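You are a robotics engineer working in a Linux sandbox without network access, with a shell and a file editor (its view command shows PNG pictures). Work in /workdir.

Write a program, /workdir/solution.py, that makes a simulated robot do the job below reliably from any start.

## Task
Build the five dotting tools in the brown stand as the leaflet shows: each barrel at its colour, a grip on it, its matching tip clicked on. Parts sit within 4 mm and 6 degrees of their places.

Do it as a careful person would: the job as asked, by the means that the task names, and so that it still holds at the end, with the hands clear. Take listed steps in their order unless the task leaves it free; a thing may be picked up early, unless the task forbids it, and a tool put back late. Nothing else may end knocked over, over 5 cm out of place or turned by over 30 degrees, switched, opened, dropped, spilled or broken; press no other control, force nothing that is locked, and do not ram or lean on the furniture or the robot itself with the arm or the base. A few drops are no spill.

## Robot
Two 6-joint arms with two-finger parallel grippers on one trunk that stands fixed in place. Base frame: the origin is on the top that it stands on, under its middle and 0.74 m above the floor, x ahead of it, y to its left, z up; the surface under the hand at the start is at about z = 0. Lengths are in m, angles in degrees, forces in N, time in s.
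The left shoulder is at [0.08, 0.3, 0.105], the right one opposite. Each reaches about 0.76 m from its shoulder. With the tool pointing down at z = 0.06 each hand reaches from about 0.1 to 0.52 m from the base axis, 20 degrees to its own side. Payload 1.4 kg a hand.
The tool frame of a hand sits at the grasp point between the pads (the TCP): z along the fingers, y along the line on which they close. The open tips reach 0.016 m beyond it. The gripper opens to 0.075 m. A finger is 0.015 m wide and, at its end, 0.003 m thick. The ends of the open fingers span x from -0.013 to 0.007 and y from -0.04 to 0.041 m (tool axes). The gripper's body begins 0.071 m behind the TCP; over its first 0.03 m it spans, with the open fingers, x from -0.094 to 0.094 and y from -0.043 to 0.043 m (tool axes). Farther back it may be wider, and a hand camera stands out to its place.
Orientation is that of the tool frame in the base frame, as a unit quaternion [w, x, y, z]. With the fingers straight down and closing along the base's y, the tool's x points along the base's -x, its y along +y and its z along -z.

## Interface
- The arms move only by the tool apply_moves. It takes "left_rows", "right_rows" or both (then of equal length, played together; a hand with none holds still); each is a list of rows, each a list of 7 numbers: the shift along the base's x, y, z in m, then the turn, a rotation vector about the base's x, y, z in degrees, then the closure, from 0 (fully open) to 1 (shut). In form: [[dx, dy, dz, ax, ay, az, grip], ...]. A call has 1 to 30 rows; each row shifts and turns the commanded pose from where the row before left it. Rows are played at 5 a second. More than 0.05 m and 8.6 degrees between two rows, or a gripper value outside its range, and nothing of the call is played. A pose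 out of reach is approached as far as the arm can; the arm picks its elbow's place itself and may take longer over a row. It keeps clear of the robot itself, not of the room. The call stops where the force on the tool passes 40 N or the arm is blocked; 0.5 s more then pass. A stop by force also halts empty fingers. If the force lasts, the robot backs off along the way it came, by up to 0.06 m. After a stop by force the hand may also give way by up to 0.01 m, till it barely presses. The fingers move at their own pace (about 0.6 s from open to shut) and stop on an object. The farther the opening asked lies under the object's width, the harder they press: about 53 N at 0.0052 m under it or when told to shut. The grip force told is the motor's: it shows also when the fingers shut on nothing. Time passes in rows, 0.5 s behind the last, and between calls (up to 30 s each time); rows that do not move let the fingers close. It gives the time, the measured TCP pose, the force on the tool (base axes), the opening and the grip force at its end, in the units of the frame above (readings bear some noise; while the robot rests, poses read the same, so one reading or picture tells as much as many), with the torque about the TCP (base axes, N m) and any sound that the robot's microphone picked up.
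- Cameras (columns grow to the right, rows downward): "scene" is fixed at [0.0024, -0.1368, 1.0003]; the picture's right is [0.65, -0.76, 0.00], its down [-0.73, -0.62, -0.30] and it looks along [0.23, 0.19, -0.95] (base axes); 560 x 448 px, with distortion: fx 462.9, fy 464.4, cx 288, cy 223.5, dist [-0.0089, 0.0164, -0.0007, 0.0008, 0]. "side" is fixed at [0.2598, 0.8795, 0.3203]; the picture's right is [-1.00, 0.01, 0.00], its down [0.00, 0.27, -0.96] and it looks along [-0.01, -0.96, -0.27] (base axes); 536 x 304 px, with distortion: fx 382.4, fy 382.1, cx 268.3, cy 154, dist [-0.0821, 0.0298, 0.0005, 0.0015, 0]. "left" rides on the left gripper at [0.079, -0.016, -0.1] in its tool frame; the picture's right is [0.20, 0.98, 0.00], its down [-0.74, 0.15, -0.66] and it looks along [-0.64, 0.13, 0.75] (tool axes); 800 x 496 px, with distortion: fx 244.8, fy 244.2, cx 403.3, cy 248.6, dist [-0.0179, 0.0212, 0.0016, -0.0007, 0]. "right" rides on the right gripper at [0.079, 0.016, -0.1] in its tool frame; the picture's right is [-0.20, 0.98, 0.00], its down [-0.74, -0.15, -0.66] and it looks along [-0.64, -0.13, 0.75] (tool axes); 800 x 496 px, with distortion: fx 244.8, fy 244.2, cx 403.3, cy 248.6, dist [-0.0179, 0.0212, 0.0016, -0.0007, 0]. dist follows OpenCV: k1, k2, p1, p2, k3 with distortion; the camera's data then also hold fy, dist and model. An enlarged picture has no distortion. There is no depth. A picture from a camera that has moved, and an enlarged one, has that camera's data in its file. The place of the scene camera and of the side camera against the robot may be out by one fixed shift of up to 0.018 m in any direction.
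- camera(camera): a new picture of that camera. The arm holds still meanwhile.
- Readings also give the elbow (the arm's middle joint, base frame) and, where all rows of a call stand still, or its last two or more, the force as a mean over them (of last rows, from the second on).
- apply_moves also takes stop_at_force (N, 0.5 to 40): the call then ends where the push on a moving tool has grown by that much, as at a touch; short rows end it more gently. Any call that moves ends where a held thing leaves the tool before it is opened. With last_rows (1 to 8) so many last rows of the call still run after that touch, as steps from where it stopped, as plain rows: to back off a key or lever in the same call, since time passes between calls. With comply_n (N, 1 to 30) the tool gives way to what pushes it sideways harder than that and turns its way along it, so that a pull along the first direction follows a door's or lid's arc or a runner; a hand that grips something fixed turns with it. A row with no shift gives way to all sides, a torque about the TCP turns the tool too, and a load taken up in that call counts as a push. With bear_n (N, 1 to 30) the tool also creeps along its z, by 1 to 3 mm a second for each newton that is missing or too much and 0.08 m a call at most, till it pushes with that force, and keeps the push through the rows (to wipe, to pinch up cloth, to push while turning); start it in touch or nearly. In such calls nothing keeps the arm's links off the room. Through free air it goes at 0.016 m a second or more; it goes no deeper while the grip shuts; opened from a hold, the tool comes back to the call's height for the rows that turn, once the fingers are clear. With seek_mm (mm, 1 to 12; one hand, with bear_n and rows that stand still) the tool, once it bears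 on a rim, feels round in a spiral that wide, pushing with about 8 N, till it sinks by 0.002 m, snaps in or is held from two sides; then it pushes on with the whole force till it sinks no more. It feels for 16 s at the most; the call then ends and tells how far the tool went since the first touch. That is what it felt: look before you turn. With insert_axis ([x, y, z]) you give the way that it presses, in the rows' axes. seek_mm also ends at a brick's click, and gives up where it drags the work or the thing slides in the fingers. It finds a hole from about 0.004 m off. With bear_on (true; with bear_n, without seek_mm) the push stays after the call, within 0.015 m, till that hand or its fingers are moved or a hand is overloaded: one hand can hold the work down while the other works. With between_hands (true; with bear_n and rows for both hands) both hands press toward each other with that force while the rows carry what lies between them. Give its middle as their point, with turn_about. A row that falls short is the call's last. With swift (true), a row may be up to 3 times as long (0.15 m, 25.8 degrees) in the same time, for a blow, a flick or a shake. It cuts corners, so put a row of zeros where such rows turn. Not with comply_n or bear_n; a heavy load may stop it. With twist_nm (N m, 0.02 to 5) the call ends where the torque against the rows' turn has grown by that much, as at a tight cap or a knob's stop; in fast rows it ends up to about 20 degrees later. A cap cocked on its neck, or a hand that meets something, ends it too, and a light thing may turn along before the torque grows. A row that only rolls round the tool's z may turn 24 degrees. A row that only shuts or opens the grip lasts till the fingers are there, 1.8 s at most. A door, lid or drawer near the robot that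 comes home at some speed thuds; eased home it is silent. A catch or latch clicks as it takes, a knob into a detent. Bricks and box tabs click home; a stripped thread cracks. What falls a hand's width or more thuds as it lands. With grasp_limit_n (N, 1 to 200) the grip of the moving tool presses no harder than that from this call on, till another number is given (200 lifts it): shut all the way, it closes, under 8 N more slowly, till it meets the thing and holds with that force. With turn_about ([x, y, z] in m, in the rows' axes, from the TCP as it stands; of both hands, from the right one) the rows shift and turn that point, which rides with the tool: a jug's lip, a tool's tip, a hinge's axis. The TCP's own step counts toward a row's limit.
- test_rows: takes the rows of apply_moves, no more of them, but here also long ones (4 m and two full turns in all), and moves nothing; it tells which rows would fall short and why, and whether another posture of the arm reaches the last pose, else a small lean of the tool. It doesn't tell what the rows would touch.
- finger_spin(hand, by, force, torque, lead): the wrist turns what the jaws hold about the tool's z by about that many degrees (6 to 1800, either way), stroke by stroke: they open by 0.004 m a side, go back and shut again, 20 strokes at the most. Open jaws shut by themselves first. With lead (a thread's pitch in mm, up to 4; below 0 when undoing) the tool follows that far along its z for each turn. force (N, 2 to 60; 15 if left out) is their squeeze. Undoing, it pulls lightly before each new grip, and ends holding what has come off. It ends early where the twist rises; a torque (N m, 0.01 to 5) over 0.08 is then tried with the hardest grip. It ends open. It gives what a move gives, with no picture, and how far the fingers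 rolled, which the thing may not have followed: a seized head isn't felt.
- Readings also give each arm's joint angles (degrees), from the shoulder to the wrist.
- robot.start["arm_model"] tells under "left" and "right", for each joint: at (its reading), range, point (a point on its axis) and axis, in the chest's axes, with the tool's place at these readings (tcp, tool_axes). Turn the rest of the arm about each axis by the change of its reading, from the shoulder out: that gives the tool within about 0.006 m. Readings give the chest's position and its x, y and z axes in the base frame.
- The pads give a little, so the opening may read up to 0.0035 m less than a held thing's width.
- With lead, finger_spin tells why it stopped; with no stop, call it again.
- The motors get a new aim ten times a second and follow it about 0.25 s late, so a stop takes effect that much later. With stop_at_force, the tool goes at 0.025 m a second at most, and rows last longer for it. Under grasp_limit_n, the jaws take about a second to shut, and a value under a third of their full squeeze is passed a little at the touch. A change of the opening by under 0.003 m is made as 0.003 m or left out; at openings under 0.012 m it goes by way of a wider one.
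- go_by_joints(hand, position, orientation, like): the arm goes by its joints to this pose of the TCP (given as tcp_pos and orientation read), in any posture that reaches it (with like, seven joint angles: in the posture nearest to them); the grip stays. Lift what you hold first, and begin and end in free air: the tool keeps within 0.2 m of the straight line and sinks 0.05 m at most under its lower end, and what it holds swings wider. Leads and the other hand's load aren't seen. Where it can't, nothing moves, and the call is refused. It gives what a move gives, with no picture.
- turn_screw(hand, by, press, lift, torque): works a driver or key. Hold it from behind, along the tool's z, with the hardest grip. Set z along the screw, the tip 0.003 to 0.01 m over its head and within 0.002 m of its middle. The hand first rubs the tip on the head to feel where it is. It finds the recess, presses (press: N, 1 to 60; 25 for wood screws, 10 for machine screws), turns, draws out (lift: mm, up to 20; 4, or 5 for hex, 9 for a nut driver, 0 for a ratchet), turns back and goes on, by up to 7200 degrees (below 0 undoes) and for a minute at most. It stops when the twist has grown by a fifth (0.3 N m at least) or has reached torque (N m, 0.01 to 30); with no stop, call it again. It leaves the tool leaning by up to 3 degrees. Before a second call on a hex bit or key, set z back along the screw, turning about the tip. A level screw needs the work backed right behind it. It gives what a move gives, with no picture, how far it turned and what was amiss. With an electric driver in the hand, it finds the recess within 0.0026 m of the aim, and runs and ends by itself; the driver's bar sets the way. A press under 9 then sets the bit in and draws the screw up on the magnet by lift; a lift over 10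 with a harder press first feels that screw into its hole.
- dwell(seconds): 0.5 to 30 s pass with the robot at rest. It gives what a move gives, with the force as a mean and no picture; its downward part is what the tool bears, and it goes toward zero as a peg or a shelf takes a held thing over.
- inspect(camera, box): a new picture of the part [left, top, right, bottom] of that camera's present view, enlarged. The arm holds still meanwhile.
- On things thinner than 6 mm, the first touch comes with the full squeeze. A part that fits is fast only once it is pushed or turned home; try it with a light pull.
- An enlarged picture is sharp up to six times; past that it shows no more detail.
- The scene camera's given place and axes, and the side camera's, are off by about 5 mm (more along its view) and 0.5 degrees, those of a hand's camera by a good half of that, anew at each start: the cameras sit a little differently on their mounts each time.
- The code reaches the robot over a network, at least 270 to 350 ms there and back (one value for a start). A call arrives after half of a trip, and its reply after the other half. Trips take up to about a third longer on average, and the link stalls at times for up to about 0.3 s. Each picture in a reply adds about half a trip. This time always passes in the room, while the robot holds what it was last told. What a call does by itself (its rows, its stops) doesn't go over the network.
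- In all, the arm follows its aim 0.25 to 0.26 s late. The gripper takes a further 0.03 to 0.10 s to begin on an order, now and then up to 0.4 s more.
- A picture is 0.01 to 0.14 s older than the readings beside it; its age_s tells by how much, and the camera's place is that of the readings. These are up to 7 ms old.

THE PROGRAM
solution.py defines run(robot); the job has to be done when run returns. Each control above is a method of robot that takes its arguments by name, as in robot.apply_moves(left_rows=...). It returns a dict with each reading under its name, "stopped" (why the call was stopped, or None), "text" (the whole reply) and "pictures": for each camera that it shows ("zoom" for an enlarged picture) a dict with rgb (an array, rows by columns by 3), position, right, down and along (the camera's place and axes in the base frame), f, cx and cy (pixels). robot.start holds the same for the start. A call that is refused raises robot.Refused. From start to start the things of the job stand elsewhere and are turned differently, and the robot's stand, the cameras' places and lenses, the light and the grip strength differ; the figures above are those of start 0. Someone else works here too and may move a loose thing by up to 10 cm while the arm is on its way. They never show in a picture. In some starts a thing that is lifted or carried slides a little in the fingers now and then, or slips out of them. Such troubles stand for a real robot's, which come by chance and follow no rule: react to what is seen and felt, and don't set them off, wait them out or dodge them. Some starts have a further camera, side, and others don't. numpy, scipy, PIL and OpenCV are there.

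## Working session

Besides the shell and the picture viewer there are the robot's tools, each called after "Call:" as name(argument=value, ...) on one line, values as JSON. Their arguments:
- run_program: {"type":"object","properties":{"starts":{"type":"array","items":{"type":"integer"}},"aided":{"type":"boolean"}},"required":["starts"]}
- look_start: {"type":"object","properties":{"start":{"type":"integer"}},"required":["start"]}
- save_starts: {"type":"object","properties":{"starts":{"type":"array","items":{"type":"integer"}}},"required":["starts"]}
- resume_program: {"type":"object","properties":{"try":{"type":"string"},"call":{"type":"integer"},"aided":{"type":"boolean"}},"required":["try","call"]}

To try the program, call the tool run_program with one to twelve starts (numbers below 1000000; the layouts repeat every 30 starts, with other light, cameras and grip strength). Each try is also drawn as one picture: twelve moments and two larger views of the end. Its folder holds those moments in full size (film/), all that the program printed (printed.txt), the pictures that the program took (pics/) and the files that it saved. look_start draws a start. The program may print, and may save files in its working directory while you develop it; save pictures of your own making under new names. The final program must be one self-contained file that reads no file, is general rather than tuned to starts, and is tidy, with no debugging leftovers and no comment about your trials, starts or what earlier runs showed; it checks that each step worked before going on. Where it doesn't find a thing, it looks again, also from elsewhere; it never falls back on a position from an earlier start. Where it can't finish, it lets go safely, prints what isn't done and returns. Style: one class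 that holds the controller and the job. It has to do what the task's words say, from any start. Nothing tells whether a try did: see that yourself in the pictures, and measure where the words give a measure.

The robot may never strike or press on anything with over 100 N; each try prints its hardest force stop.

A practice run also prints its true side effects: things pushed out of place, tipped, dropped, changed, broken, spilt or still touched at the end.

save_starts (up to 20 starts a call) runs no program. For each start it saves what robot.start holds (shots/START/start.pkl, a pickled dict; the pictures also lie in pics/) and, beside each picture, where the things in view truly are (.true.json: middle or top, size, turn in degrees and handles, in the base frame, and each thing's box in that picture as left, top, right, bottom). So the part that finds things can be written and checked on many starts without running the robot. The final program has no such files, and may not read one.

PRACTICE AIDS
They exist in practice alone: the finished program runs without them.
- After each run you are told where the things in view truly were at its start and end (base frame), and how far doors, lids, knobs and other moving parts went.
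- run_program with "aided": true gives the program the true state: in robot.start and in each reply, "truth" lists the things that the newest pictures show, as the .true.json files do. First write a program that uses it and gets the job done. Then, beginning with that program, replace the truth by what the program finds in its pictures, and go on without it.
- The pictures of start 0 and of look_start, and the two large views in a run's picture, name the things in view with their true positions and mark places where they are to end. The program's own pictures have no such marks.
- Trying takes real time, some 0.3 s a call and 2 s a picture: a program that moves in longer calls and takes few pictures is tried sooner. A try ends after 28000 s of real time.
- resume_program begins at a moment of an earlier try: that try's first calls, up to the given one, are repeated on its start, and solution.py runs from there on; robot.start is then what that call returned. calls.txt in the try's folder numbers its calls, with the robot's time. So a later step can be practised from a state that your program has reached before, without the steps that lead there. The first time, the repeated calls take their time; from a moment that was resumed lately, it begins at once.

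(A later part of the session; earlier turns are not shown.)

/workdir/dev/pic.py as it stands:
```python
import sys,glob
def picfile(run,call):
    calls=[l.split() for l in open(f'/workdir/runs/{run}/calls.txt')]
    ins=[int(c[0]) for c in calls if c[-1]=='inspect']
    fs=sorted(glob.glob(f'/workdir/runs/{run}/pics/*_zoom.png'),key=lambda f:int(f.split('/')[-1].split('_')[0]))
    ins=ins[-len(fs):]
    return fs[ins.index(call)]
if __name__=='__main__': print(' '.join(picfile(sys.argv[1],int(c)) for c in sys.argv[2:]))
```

```bash
cd /workdir && cat src/80_job.py src/90_debug.py; cat build.sh dev/r4.py; cat /tmp/ed.py /tmp/show.sh /tmp/b2.py dev/b1.py
```

```text
    # ----- The job -----

    def survey(self):
        for spot in place(self.board, LAID_OUT_SPOTS):
            self.scan(spot)

    def is_done(self, kind, colour):
        part = self.built(kind, colour)
        return bool(part) and part.height < SEAT_TOLERANCE and (part.clicked or kind != "tip")

    def is_due(self, kind, colour):
        """Whether a part is not home, though those under it are, and no part over it bars its way."""
        kinds = list(PROFILES)
        under, over = kinds[:kinds.index(kind)], kinds[kinds.index(kind) + 1:]
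        barred = not self.built(kind, colour) and any(self.built(other, colour) for other in over)
        return not barred and not self.is_done(kind, colour) and all(self.is_done(other, colour) for other in under)

    def advance(self, kind, colour):
        """Does the next step toward having the part of this kind on the tool of this colour."""
        holder = next((hand for hand, arm in self.arms.items() if arm.held), None)
        if holder:
            return self.seat_part(holder, colour)
        if self.built(kind, colour):
            return self.press_home(self.built(kind, colour))
        parts = self.search(kind, colour, self.last_seen)
        if not parts:
            raise RuntimeError(f"no {kind} for the {colour} tool was found")
        for choices, goal in ((grasps(kind, True), colour), (grasps(kind, False), None), (tight_grasps(kind), None)):
            plans = [self.plan_take(part, choices, goal) for part in parts]
            if any(plans):
                break
        else:
            for part in parts:
                self.lose(part)
            raise RuntimeError(f"no hand can get at a {kind} for the {colour} tool")
        plan = min(filter(None, plans), key=lambda plan: plan.cost + 10 * max(0.85 - plan.part.quality, 0))
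        if self.take(plan) and not plan.direct:
            self.lay_down(plan.hand, colour)

    def free_hands(self, colour):
        """Opens fingers that hold nothing or hold a part on its seat, and lifts the hands clear."""
        for hand, arm in self.arms.items():
            part = arm.held
            if part and (part.seat or not self.holds(hand)):
                arm.held, seat = None, self.seat_pose(part.kind, colour)
                if np.hypot(*within(seat, part.pose[:3, 3])[:2]) < 4 * MM:
                    part.seat, part.pose, part.height = colour, seat, np.inf
                else:
                    self.lose(part)
            if not arm.held and arm.closure == 1:
                self.set_opening(hand, self.opening(hand) + 2 * FINGER_GAP)
            if self.clearance(hand, self.joints(hand), FULL_OPENING, floor=TRAVEL_FLOOR)[0] < 0:
                self.rise(hand, HOVER)

    def recover(self, colour, start_over):
        """Frees the hands after a setback and looks for what went missing. To start over, lays the part down."""
        self.free_hands(colour)
        part_missing, seat_missing = self.part_missing, self.seat_missing
        self.part_missing = self.seat_missing = False
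        if part_missing or seat_missing:
            self.find_stand_again()
        if part_missing:
            self.scan(self.last_seen)
        for hand, arm in self.arms.items():
            if arm.held and start_over:
                self.lay_down(hand, colour)

    def build_in(self, kind, colour):
        """Works at one part of one tool till it is home or too much has gone wrong; the hands end empty."""
        self.poor_sights, self.caution, setbacks, troubled = [], 0, 0, False
        for step in range(MOST_STEPS + MOST_SETBACKS):
            giving_up = step >= MOST_STEPS or setbacks >= MOST_SETBACKS
            try:
                if troubled or giving_up:
                    self.recover(colour, start_over=giving_up or setbacks % 2 == 0)
                troubled = False
                if giving_up or not self.is_due(kind, colour):
                    return
                self.advance(kind, colour)
            except (RuntimeError, self.robot.Refused) as setback:
                self.complain(setback)
                setbacks, troubled = setbacks + 1, True
        raise RuntimeError(f"the hands could not be freed of the {kind} for the {colour} tool")

    def complain(self, setback):
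        print(f"Setback: {setback}.")

    def shows(self, view, part):
        known = part.pose
        support = self.fit([view], [part], [spread(2 * MM, DEG)], 6 * MM)[0, 0]
        part.pose = known
        return support > 0.5

    def look_over_tools(self):
        """Looks at the row of tools from the front, and doubts each part that neither hand's picture bears out."""
        unseen = [part for part in self.parts if part.seat]
        for hand in self.arms:
            if not unseen:
                break
            points = np.vstack([place(part.pose, np.outer((0, PROFILES[part.kind][-1, 0]), UP)) for part in unseen])
            self.set_opening(hand, FULL_OPENING)
            goal = self.viewpoint(hand, points, lambda tools, eyes: 6 * np.abs(eyes[:, 1]) + 2 * eyes[:, 2] ** 2,
                                  (0.15, 0.24), skip=[self.stand, *unseen])
            if goal is not None:
                self.travel(hand, goal)
                view = self.photograph(hand, points, 20 * MM)
                view.spread = FIXED
                unseen = [part for part in unseen if not self.shows(view, part)]
        for part in unseen:
            self.doubted(part)
            part.height = np.inf

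    def doubted(self, part):
        pass

    def steps(self, kinds=PROFILES):
        """(kind, colour) of each part of these kinds, in the leaflet's order."""
        from_right = list(self.stand.holes if self.stand else COLOURS)
        return [(kind, colour) for kind in kinds for colour in (from_right if kind == "barrel" else from_right[::-1])]

    def build_stage(self, kinds):
        """Builds in what is due of these kinds and looks the tools over, again while something is left."""
        for _ in range(PASSES):
            for kind, colour in self.steps(kinds):
                self.build_in(kind, colour)
            self.look_over_tools()
            if not any(self.is_due(*step) for step in self.steps(kinds)):
                break

    def build(self):
        try:
            self.calibrate()
            self.survey()
            for count in range(1, len(PROFILES) + 1):
                self.build_stage(list(PROFILES)[:count])
        except (RuntimeError, self.robot.Refused) as trouble:
            print(f"Stopping: {trouble}.")
        self.withdraw()
        for kind, colour in self.steps():
            if not self.is_done(kind, colour):
                print(f"Not done: the {colour} tool's {kind} is not in its place.")

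    def withdraw(self):
        """Takes both hands, empty, away from the work."""
        for hand, arm in self.arms.items():
            try:
                if arm.held:
                    self.rise(hand, -part_points(arm.held)[:, 2].min(), step=5 * MM, stop_at_force=6)
                    self.let_go(hand)
                self.rest(hand)
            except (RuntimeError, self.robot.Refused) as trouble:
                print(f"The {hand} hand stays where it is: {trouble}.")


import json, pickle, time, traceback
np.set_printoptions(precision=2, suppress=True, linewidth=200)
LOG = open('notes.txt', 'w', buffering=1)
def note(*a): print(*a, file=LOG)
def tw(t): return f'{(t[:3]*1000).round(2)} {(t[3:]/DEG).round(2)}'
class Proxy:
    def __init__(s, r): s.r = r; s.start = r.start; s.Refused = r.Refused; s.n = 0; s.truth = {}
    def dr(s, h, r):
        q = np.roll(r[h + '_orientation'], -1); R = Rotation.from_quat(q); last = s.__dict__.get('R' + h, R); s.__dict__['R' + h] = R
        return np.degrees((R * last.inv()).as_rotvec()).round(1)
    def __getattr__(s, name):
        def f(**k):
            r = getattr(s.r, name)(**k); s.n += 1
            if r.get('truth'): s.truth = r['truth']
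            if name != 'inspect' and name != 'camera':
                h = 'left' if 'left_rows' in k else 'right'; rows = np.array(k.get(h + '_rows', [[0] * 7]))
                extra = {a: b for a, b in r.items() if a not in s.start and a not in ('stopped', 'text', 'pictures') and 'mean force' not in a and 'joints allow' not in a and b}
                note(f"  #{s.n} t={r.get('t')} {h[0]} n={len(rows)} d={(rows[:,:3].sum(0)*1000).round(1)} w={rows[:,3:6].sum(0).round(1)} g={rows[-1,6]:.2f}", {a: b for a, b in k.items() if 'rows' not in a} or '',
                     'p', (np.array(r[h + '_tcp_pos']) * 1000).round(1), 'dr', s.dr(h, r), 'F', r[h + '_wrist_force'], 'o', r[h + '_opening'], r[h + '_grip_force'], (r['stopped'] or '')[:90], extra or '', ' '.join('NOTE ' + l for l in r['text'].split('\n') if l and ':' not in l))
            return r
        return f
class Debug(DottingToolBuilder):
    count = 0
    quiet = False
    def make_view(self, hand, picture):
        v = super().make_view(hand, picture); v.n = getattr(self.robot, 'n', 0); return v
    def fit(self, views, bodies, spreads, reach, riders=()):
        before = [t.pose.copy() for t in [*views, *bodies]]; t0 = time.process_time()
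        s = super().fit(views, bodies, spreads, reach, riders)
        if self.quiet: return s
        self.count += 1
        note(f'    fit{self.count} pics', [v.n for v in views], [b.kind for b in bodies], 'support', s.round(2).tolist(), ' | '.join(tw(twist_between(a, t.pose)) for a, t, sp in zip(before, [*views, *bodies], [v.spread for v in views] + spreads * 2) if sp.max() > 1e-11), f'{time.process_time()-t0:.1f}s')
        ims = []
        for v in views:
            o = np.ascontiguousarray(v.rgb[:, :, ::-1].astype('uint8'))
            for body in bodies:
                for e in self.edges(v, body):
                    for p in e.pixels: cv2.circle(o, tuple((p * 8).astype(int).tolist()), 8, (0, 255, 255) if e.look != 'dark' else (255, 0, 255), -1, cv2.LINE_AA, 3)
            ims.append(cv2.resize(o, (800, 496)))
        cv2.imwrite(f'fit{self.count:03d}.jpg', np.hstack(ims[:3]), [cv2.IMWRITE_JPEG_QUALITY, 85])
        return s
    def detect(self, view):
        self.quiet = True; super().detect(view); self.quiet = False
        note('  detect pic', view.n, ' '.join(f'{p.colour[:2]}{p.kind[0]}:{p.quality:.2f}' for p in self.parts if self.is_loose(p)))
    def report(self, seat, part, support):
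        note('  >> off', within(seat, part.pose[:3, 3]) * 1000, 'tilt', (part.pose[:3, 2] @ seat[:3, :3])[:2] / DEG, 'seat', seat[:3, 3] * 1000, seat[:2, 2] / DEG, 'sup', support.round(2).tolist(), 'sd', np.sqrt(np.diag(part.doubt))[:3] * 1000)
    def take(self, plan):
        note('TAKE', plan.hand, plan.part.colour, plan.part.kind, middle(plan.part) * 1000, plan.part.pose[:3, 2], 'cost', round(plan.cost, 2), 'grasp pitch', round(np.degrees(np.arccos(-plan.grasp.pose[2, 2]))), 'direct' if plan.direct else 'STAGED', *(['TIGHT', round(plan.grasp.pose[2, 1], 2), round(plan.grasp.opening * 1000)] if plan.grasp.tight else []))
        if not super().take(plan): note('  REPLAN'); return False
        g = np.linalg.inv(self.arms[plan.hand].in_hand); e = place(g, FINGER_END * UP); z = g[:3, 2]; t = -(e[:2] @ z[:2]) / (z[:2] @ z[:2] + 1e-9); e2 = place(plan.grasp.pose, FINGER_END * UP); z2 = plan.grasp.pose[:3, 2]; t2 = -(e2[:2] @ z2[:2]) / (z2[:2] @ z2[:2] + 1e-9)
        note(f'  in hand: pitch {np.degrees(np.arccos(-z[2])):.1f} depth {-t*1000:.1f} ({-t2*1000:.1f}) height {(e+t*z)[2]*1000:.1f} ({(e2+t2*z2)[2]*1000:.1f})'); return True
    def advance(self, kind, colour):
        note('ADVANCE', kind, colour, 'call', self.robot.n); self.dump(f'st{self.robot.n}'); super().advance(kind, colour)
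    def complain(self, setback):
        note('SETBACK', self.robot.n, setback)
    def doubted(self, part):
        note('DOUBTED', part.kind, part.seat)
    def dump(self, name):
        d = {k: v for k, v in self.__dict__.items() if k != 'robot'}
        d['readings'] = {k: v for k, v in self.readings.items() if k != 'pictures'}; d['n'] = self.robot.n
        pickle.dump(d, open(name + '.pkl', 'wb'))
def resumed(robot, blob):
    import base64
    b = Debug.__new__(Debug); b.part_missing = b.seat_missing = False; b.__dict__.update(pickle.loads(base64.b64decode(blob))); [a.__dict__.setdefault("skew", np.eye(4)) for a in b.arms.values()]; b.robot = Proxy(robot); b.robot.n = b.n
    for p in b.parts: p.__dict__.setdefault('clicked', getattr(p, 'pressed', False))
    return b
def verdict(b):
    """Logs the truth (aided runs only)."""
    things = {}
    for cam in ('scene', 'left', 'right'):
        t = b.robot.camera(camera=cam).get('truth') or []
        t = t['things'] if isinstance(t, dict) else t
        for x in t: things[(x['name'], tuple(x['centre']))] = x
    for x in sorted(things.values(), key=lambda x: (-round(x['centre'][1] / 0.02), x['centre'][2])):
        note('TRUE', x['name'], x['centre'], 'tilt', x.get('tilt'), 'z', x.get('foot_top_z'))
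#!/bin/bash
# build.sh [tail files...]
cd /workdir; cat src/[0-8]*.py "$@" > solution.py; python3 -c "import ast;ast.parse(open('/workdir/solution.py').read())"; wc -l solution.py
def run(robot):
    b = Debug(Proxy(robot))
    cal = b.calibrate
    def quiet():
        b.quiet = True; cal(); b.quiet = False; del b.__dict__['calibrate']
    b.calibrate = quiet
    t0 = time.process_time()
    try:
        b.build()
    except Exception: note(traceback.format_exc()); print(traceback.format_exc())
    note('END cpu', time.process_time() - t0, 'heights', ' '.join(f'{p.seat[:2]}{p.kind[0]}:{p.height*1000:.1f}' for p in b.parts if p.seat))
    if robot.start.get('truth'): verdict(b)
def sub(p, a, b):
    s=open(p).read(); assert a in s, (p, a); open(p,'w').write(s.replace(a,b))
def cut(p, a, b, new):
    s=open(p).read(); i=s.index(a); j=s.index(b,i) if b else len(s); open(p,'w').write(s[:i]+new+s[j:])
H,A,V,M,C,P,L,D,J,G=('/workdir/src/'+n+'.py' for n in '00_head 10_arm 20_vision 30_motion 40_calibrate 50_parts 60_plan 70_handle 80_job 90_debug'.split())
show () 
{ 
    awk -v a="$2" -v b="$3" '{ if (match($0,/^  #[0-9]+/)) n=substr($0,4,RLENGTH-3)+0; else if ($1=="ADVANCE") n=$5; if (n>=a && n<=b) print }' runs/$1/notes.txt | cut -c1-${4:-210}
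}
import sys,re; __name__='x'
exec(open('/workdir/dev/c7.py').read())
ims=[]
for run,st in (('027',48),('027',50),('027',53),('027',55)):
    L=open(f'/workdir/runs/{run}_start{st}/notes.txt').read().split('\n')
    first=min(int(f.split('/st')[-1][:-4]) for f in glob.glob(f'/workdir/runs/{run}_start{st}/st*.pkl'))
    b=state(run,st,f'st{first}'); b.parts=[]; calls=[l.split() for l in open(f'/workdir/runs/{run}_start{st}/calls.txt')]
    hand=None; mv={int(l.split()[0][1:]):l.split()[2] for l in L if l.startswith('  #')}
    for call in range(6,34):
        if call in mv: hand={'l':'left','r':'right'}[mv[call]]; continue
        b.readings[hand+'_opening']=.075; v=viewof(b,run,st,call,hand); E=STAND_EDGES[:]; del STAND_EDGES[1:]
        s=b.fit([v],[b.stand],[FIXED],5*MM); STAND_EDGES[:]=E; out=[]
        for e in b.edges(v,b.stand):
            loc=within(b.stand.pose,e.points)
            if abs(loc[:,1]).min()>.11:
                miss,tr=b.find_edge(v,e,4*MM*e.scale); out_dir=b.stand.pose[:3,1]*np.sign(loc[0,1])
                per=((project(v,e.points+MM*out_dir)-e.pixels)*e.normals).sum(1)
                out.append(f'{np.sign(loc[0,1]):+.0f}: {np.median(miss/per):.2f}mm {np.median(miss):.1f}px tr{tr.mean():.1f} dir{unit(loc.mean(0)-within(b.stand.pose,v.pose[:3,3])).round(1)}')
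        print(st,call,s.round(2),out)
import re,glob,sys,json,numpy as np
for d in sorted(sum((glob.glob(f'/workdir/runs/{r}_start*') for r in sys.argv[1:]),[])):
    out=[]; cur=None
    for l in open(d+'/notes.txt'):
        w=l.split()
        if l.startswith('ADVANCE'):
            if cur and cur['n']: out.append(f"{cur['c'][:2]}{cur['p']}:{cur['n']}/{cur['rub']}r s{cur['s']:.1f} e{cur['e']:.0f}")
            cur=dict(c=w[2],n=0,p=pitch if 'pitch' in dir() else '',rub=0,s=0,e=0,first=None) if w[1]=='barrel' else None
        if l.startswith('  in hand'): pitch=round(float(w[3]))
        if cur is None: continue
        if l.startswith('  #') and 'n=10 d=[0. 0. 0.]' in l: cur['rub']+=1
        m=re.match(r'\s+>> off \[([^\]]*)\].*seat \[([^\]]*)\].*sup (\[\[.*\]\])',l)
        if m:
            off=np.array(m[1].split(),float); seat=np.array(m[2].split(),float); sup=json.loads(m[3]); cur['n']+=1
            if cur['first'] is None: cur['first']=seat
            if 30<off[2]<35: cur['s']=sup[0][1]
            if off[2]>20: cur['e']=np.linalg.norm((seat-cur['first'])[:2])
    print(d.split('/')[-1],' | '.join(out))
```

```bash
cd /workdir && cat dev/c7.py dev/off.py dev/w2.py; sed -i 's/for call in range(6,34):/for call in range(1,34):/; s/        b.readings\[hand+/        if hand is None: continue\n        b.readings[hand+/' /tmp/b2.py && python3 /tmp/b2.py 2>&1 | tail -60
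```

```text
exec(open('/workdir/dev/off.py').read())
def setread(b,hand,T):
    x,y,z,w=Rotation.from_matrix(T[:3,:3]).as_quat(); b.readings[hand+'_orientation']=[w,x,y,z]; b.readings[hand+'_tcp_pos']=T[:3,3]
def recal(run,st,verbose=True):
    b=builder(st%30); fs=iter(sorted(glob.glob(f'/workdir/runs/{run}_start{st}/pics/*_zoom.png'),key=lambda f:int(f.split('/')[-1].split('_')[0]))); cur=[None]; V=[]
    def nxt(hand,first=False):
        p=loadpic(next(fs)); cur[0]=p
        if not first: setread(b,hand,b.read_camera(p)@np.linalg.inv(b.arms[hand].read_mount))
    b.travel=lambda hand,g,**k: nxt(hand)
    b.viewpoint=lambda *a,**k: 0
    def photo(hand,*a):
        if cur[0] is None: nxt(hand,True)
        p,cur[0]=cur[0],None; return b.make_view(hand,p)
    b.photograph=photo
    ss=b.sight_stand
    def sight(*a):
        v=ss(*a); V.append(v); return v
    b.sight_stand=sight; b.calibrate()
    if verbose:
        for v in V:
            if v is None: print('none'); continue
            cam,terms,noise=b.camera_model(v.hand,v.joints); t=twist_between(cam,b.stand.pose@v.on_stand)
            print(v.hand,(v.joints/DEG).round(),'res',t[:3]*1000,t[3:]/DEG,'sd',np.sqrt(np.diag(v.doubt))[:3]*1000)
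        for a in b.arms.values(): print((a.errors-ERROR_MEANS)/ERROR_SIZES)
    return b,V
if __name__=='__main__':
    for a in sys.argv[1:]:
        run,st=a.split(':'); print(a); recal(run,int(st))
import glob,pickle,json,sys,time
exec(''.join(open(f).read() for f in sorted(glob.glob('/workdir/src/[0-8]*.py'))))
np.set_printoptions(precision=2,suppress=True,linewidth=200)
def loadpic(f):
    d=json.load(open(f[:-4]+'.json')); d['rgb']=cv2.imread(f)[:,:,::-1].copy(); return d
def builder(start):
    return DottingToolBuilder(Record(start=pickle.load(open(f'/workdir/shots/{start}/start.pkl','rb'))))
def zooms(d,b):
    log=[json.loads(l) for l in open(d+'/log.jsonl')]; zs=[l for l in log if l['call']=='inspect']
    for f,l in zip(sorted(glob.glob(d+'/pics/*_zoom.png')),zs):
        b.readings.update(l['r']); yield l['args']['camera'],loadpic(f)
def overlay(b,view,bodies,k=1):
    o=cv2.resize(view.rgb[:,:,::-1].astype('uint8'),None,fx=k,fy=k,interpolation=cv2.INTER_CUBIC)
    for body in bodies:
        for e in b.edges(view,body):
            for p in e.pixels: cv2.circle(o,tuple(((p+.5)*k*8-4).astype(int).tolist()),8,(0,255,255) if e.look!='dark' else (255,0,255),-1,cv2.LINE_AA,3)
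    return o
def tile(ims,cols,w=600,out='/workdir/v/a.png'):
    h=int(w*.62); ims=[cv2.resize(i,(w,h),interpolation=cv2.INTER_AREA) for i in ims]; ims+=[np.zeros_like(ims[0])]*(-len(ims)%cols)
    cv2.imwrite(out,np.vstack([np.hstack(ims[i:i+cols]) for i in range(0,len(ims),cols)]))
def state(run,st,name='state'):
    b=builder(st%30); b.__dict__.update(pickle.load(open(f'/workdir/runs/{run}_start{st}/{name}.pkl','rb')))
    for v in getattr(b,'views',[]):
        v.rgb=v.rgb.astype('f'); v.light=np.log(v.rgb+8); v.chroma=chroma(v.rgb)-np.float32(b.arms[v.hand].wood); v.members={}
    return b
def truth(st):
    T={}
    for f in glob.glob(f'/workdir/shots/{st}/pics/*.true.json'):
        for t in json.load(open(f))['things']: T[(t['name'],tuple(t['centre']))]=t
    return list(T.values())
def truepart(t):
    n=t['name']; kind=[k for k in PROFILES if k in n][0]; col=n.split()[0]
    ti=t['tilt']*DEG; y=(t['yaw']-(90 if kind=='barrel' else 0))*DEG
    ax=np.array([np.sin(ti)*np.cos(y),np.sin(ti)*np.sin(y),np.cos(ti)])
    return Record(kind=kind,colour=col,sightings=[],seat=None,pose=pose_along(ax,t['centre']-ax*t['size'][2]/2))
def trueparts(st): return [truepart(t) for t in truth(st) if any(k in t['name'] for k in PROFILES)]
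sys.path.insert(0,'/workdir/dev')
from pic import picfile
def viewof(b,run,st,call,hand):
    v=b.make_view(hand,loadpic(picfile(f'{run}_start{st}',call))); v.hands=[(b.seen_tool(v),b.opening(hand))]; return v
# replays compare() on logged picture pairs: run:start:state:hand:colour:reach,call ...
import sys; __name__='x'
exec(open('/workdir/dev/c7.py').read())
run,st,name,hand,colour=sys.argv[1].split(':'); st=int(st); b=state(run,st,name); ims=[]
for a in b.arms.values(): a.skew=np.eye(4)
b.report=lambda seat,part,sup: print('  off',within(seat,part.pose[:3,3])*1000,'tilt',(part.pose[:3,2]@seat[:3,:3])[:2]/DEG,'seat',seat[:3,3]*1000,sup.round(2).tolist(),'sd',np.sqrt(np.diag(part.doubt))[:3]*1000)
for a in sys.argv[2:]:
    if a=='/':
        for arm in b.arms.values(): arm.skew=np.eye(4)
        continue
    reach,call=map(int,a.split(',')); P={h:loadpic(picfile(f'{run}_start{st}',call+k)) for k,h in enumerate((hand,OTHER[hand]))}
    for h,p in P.items(): setread(b,h,b.read_camera(p)@np.linalg.inv(b.arms[h].read_mount))
    b.readings[OTHER[hand]+'_opening']=.075; arm=b.arms[hand]; arm.held.pose=b.tool_pose(hand)@arm.in_hand
    b.photograph=lambda h,*a: b.make_view(h,P[h])
    try: b.look_at_held(hand,colour,[reach*MM]); print(a,'ok',twist_between(np.eye(4),b.arms[OTHER[hand]].skew)/np.r_[[MM]*3,[DEG]*3])
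    except RuntimeError: print(a,'FAIL')
48 4 [[1.]] []
48 6 [[1.]] ['-1: -1.72mm -4.0px tr1.0 dir[ 0.4 -0.7 -0.6]']
48 8 [[1.]] ['-1: -1.73mm -1.7px tr1.0 dir[ 0.6 -0.8 -0.3]', '+1: -1.32mm -3.2px tr1.0 dir[ 0.9  0.3 -0.4]']
48 10 [[0.99]] ['-1: -1.65mm -1.5px tr1.0 dir[ 0.3 -0.9 -0.3]']
48 12 [[0.99]] ['-1: -1.51mm -1.6px tr1.0 dir[ 0.2 -0.9 -0.4]']
48 14 [[1.]] ['-1: -1.32mm -1.6px tr1.0 dir[ 0.3 -0.7 -0.6]']
48 16 [[0.98]] []
48 18 [[1.]] ['+1: -1.57mm -2.3px tr1.0 dir[ 0.4  0.8 -0.4]']
48 21 [[0.99]] ['-1: -1.48mm -3.1px tr1.0 dir[ 0.3 -0.7 -0.7]']
48 23 [[1.]] ['-1: -1.56mm -1.9px tr1.0 dir[ 0.7 -0.7 -0.3]', '+1: -1.65mm -3.0px tr1.0 dir[ 0.9  0.4 -0.3]']
48 25 [[1.]] ['+1: 13.25mm 10.8px tr1.0 dir[ 0.3  0.9 -0.3]']
48 27 [[0.99]] ['+1: -1.65mm -1.6px tr1.0 dir[ 0.6  0.7 -0.4]']
48 29 [[0.99]] ['+1: 4.45mm 6.0px tr0.5 dir[ 0.3  0.7 -0.6]']
48 31 [[0.96]] ['+1: 3.94mm 9.7px tr0.8 dir[ 0.2  0.7 -0.7]']
48 33 [[0.98]] ['-1: -1.38mm -2.4px tr1.0 dir[ 0.2 -0.8 -0.5]']
50 4 [[1.]] []
50 6 [[1.]] ['-1: -1.71mm -3.9px tr1.0 dir[ 0.4 -0.7 -0.6]']
50 8 [[1.]] ['-1: -1.84mm -1.8px tr1.0 dir[ 0.6 -0.8 -0.3]', '+1: -1.23mm -2.8px tr1.0 dir[ 0.9  0.3 -0.4]']
50 10 [[1.]] ['-1: -1.45mm -1.0px tr1.0 dir[ 0.6 -0.8 -0.3]']
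50 12 [[0.98]] ['-1: -1.22mm -1.4px tr0.9 dir[ 0.2 -0.9 -0.4]']
50 14 [[0.99]] ['-1: -1.28mm -1.6px tr1.0 dir[ 0.3 -0.7 -0.6]']
50 16 [[1.]] []
50 18 [[1.]] ['+1: -1.59mm -2.3px tr1.0 dir[ 0.4  0.8 -0.4]']
50 21 [[1.]] ['+1: -1.40mm -3.1px tr0.8 dir[ 0.3  0.8 -0.6]']
50 23 [[1.]] ['-1: -1.67mm -1.9px tr1.0 dir[ 0.7 -0.7 -0.3]']
50 25 [[1.]] ['+1: 9.17mm 7.1px tr1.0 dir[ 0.3  0.9 -0.2]']
50 27 [[1.]] ['+1: -1.59mm -1.5px tr1.0 dir[ 0.6  0.7 -0.4]']
50 29 [[1.]] ['+1: 1.82mm 2.0px tr0.3 dir[ 0.4  0.8 -0.5]']
50 31 [[0.99]] ['+1: 2.19mm 4.3px tr0.7 dir[ 0.3  0.7 -0.6]']
50 33 [[1.]] ['-1: -1.59mm -2.1px tr0.8 dir[ 0.6 -0.7 -0.4]']
53 4 [[1.]] []
53 6 [[1.]] ['-1: -1.48mm -4.0px tr1.0 dir[ 0.3 -0.7 -0.7]']
53 8 [[1.]] ['-1: -1.73mm -1.8px tr1.0 dir[ 0.6 -0.8 -0.3]', '+1: -1.24mm -2.9px tr1.0 dir[ 0.9  0.3 -0.4]']
53 10 [[1.]] ['-1: -1.53mm -1.2px tr1.0 dir[ 0.6 -0.8 -0.3]']
53 12 [[0.98]] ['-1: -1.27mm -1.4px tr1.0 dir[ 0.2 -0.9 -0.4]']
53 14 [[0.99]] ['-1: -1.03mm -1.3px tr1.0 dir[ 0.3 -0.7 -0.6]']
53 16 [[0.98]] []
53 18 [[0.99]] ['+1: -1.43mm -2.1px tr1.0 dir[ 0.4  0.8 -0.4]']
53 21 [[0.99]] ['+1: -1.65mm -3.4px tr0.9 dir[ 0.3  0.8 -0.5]']
53 23 [[1.]] ['-1: -1.57mm -2.3px tr1.0 dir[ 0.7 -0.7 -0.3]', '+1: -1.64mm -2.9px tr1.0 dir[ 0.8  0.4 -0.4]']
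53 25 [[1.]] ['+1: 8.82mm 6.8px tr1.0 dir[ 0.3  0.9 -0.2]']
53 27 [[1.]] ['+1: -1.63mm -1.6px tr1.0 dir[ 0.6  0.7 -0.4]']
53 29 [[0.99]] ['+1: 3.81mm 5.1px tr0.8 dir[ 0.3  0.7 -0.6]']
53 31 [[0.97]] ['+1: -1.45mm -2.9px tr0.8 dir[ 0.2  0.8 -0.5]']
53 33 [[1.]] ['-1: -1.62mm -2.1px tr1.0 dir[ 0.6 -0.7 -0.4]']
55 4 [[1.]] []
55 6 [[1.]] ['-1: -1.67mm -4.2px tr1.0 dir[ 0.4 -0.7 -0.6]']
55 8 [[1.]] ['-1: -1.66mm -1.7px tr0.9 dir[ 0.6 -0.8 -0.3]', '+1: -1.39mm -3.1px tr1.0 dir[ 0.9  0.3 -0.4]']
55 10 [[0.99]] ['-1: -1.60mm -1.2px tr0.9 dir[ 0.6 -0.8 -0.2]']
55 12 [[0.98]] ['-1: -1.41mm -1.6px tr1.0 dir[ 0.2 -0.9 -0.4]']
55 14 [[1.]] ['-1: -1.42mm -1.7px tr1.0 dir[ 0.3 -0.7 -0.6]']
55 16 [[1.]] []
55 18 [[1.]] ['+1: -1.51mm -2.3px tr1.0 dir[ 0.4  0.8 -0.4]']
55 21 [[1.]] ['-1: -1.34mm -3.1px tr1.0 dir[ 0.5 -0.5 -0.7]', '+1: -1.14mm -3.2px tr1.0 dir[ 0.5  0.5 -0.7]']
55 23 [[1.]] ['-1: -1.63mm -2.0px tr0.8 dir[ 0.7 -0.7 -0.3]', '+1: -1.63mm -3.0px tr1.0 dir[ 0.9  0.4 -0.3]']
55 25 [[1.]] ['+1: 12.97mm 10.7px tr1.0 dir[ 0.3  0.9 -0.3]']
55 27 [[1.]] ['+1: -1.59mm -1.5px tr1.0 dir[ 0.6  0.7 -0.4]']
55 29 [[0.99]] ['+1: -1.18mm -1.6px tr0.7 dir[ 0.3  0.7 -0.6]']
55 31 [[1.]] ['+1: -1.50mm -3.1px tr0.9 dir[ 0.5  0.6 -0.6]']
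55 33 [[0.99]] ['-1: -1.47mm -2.7px tr1.0 dir[ 0.4 -0.8 -0.5]']
```

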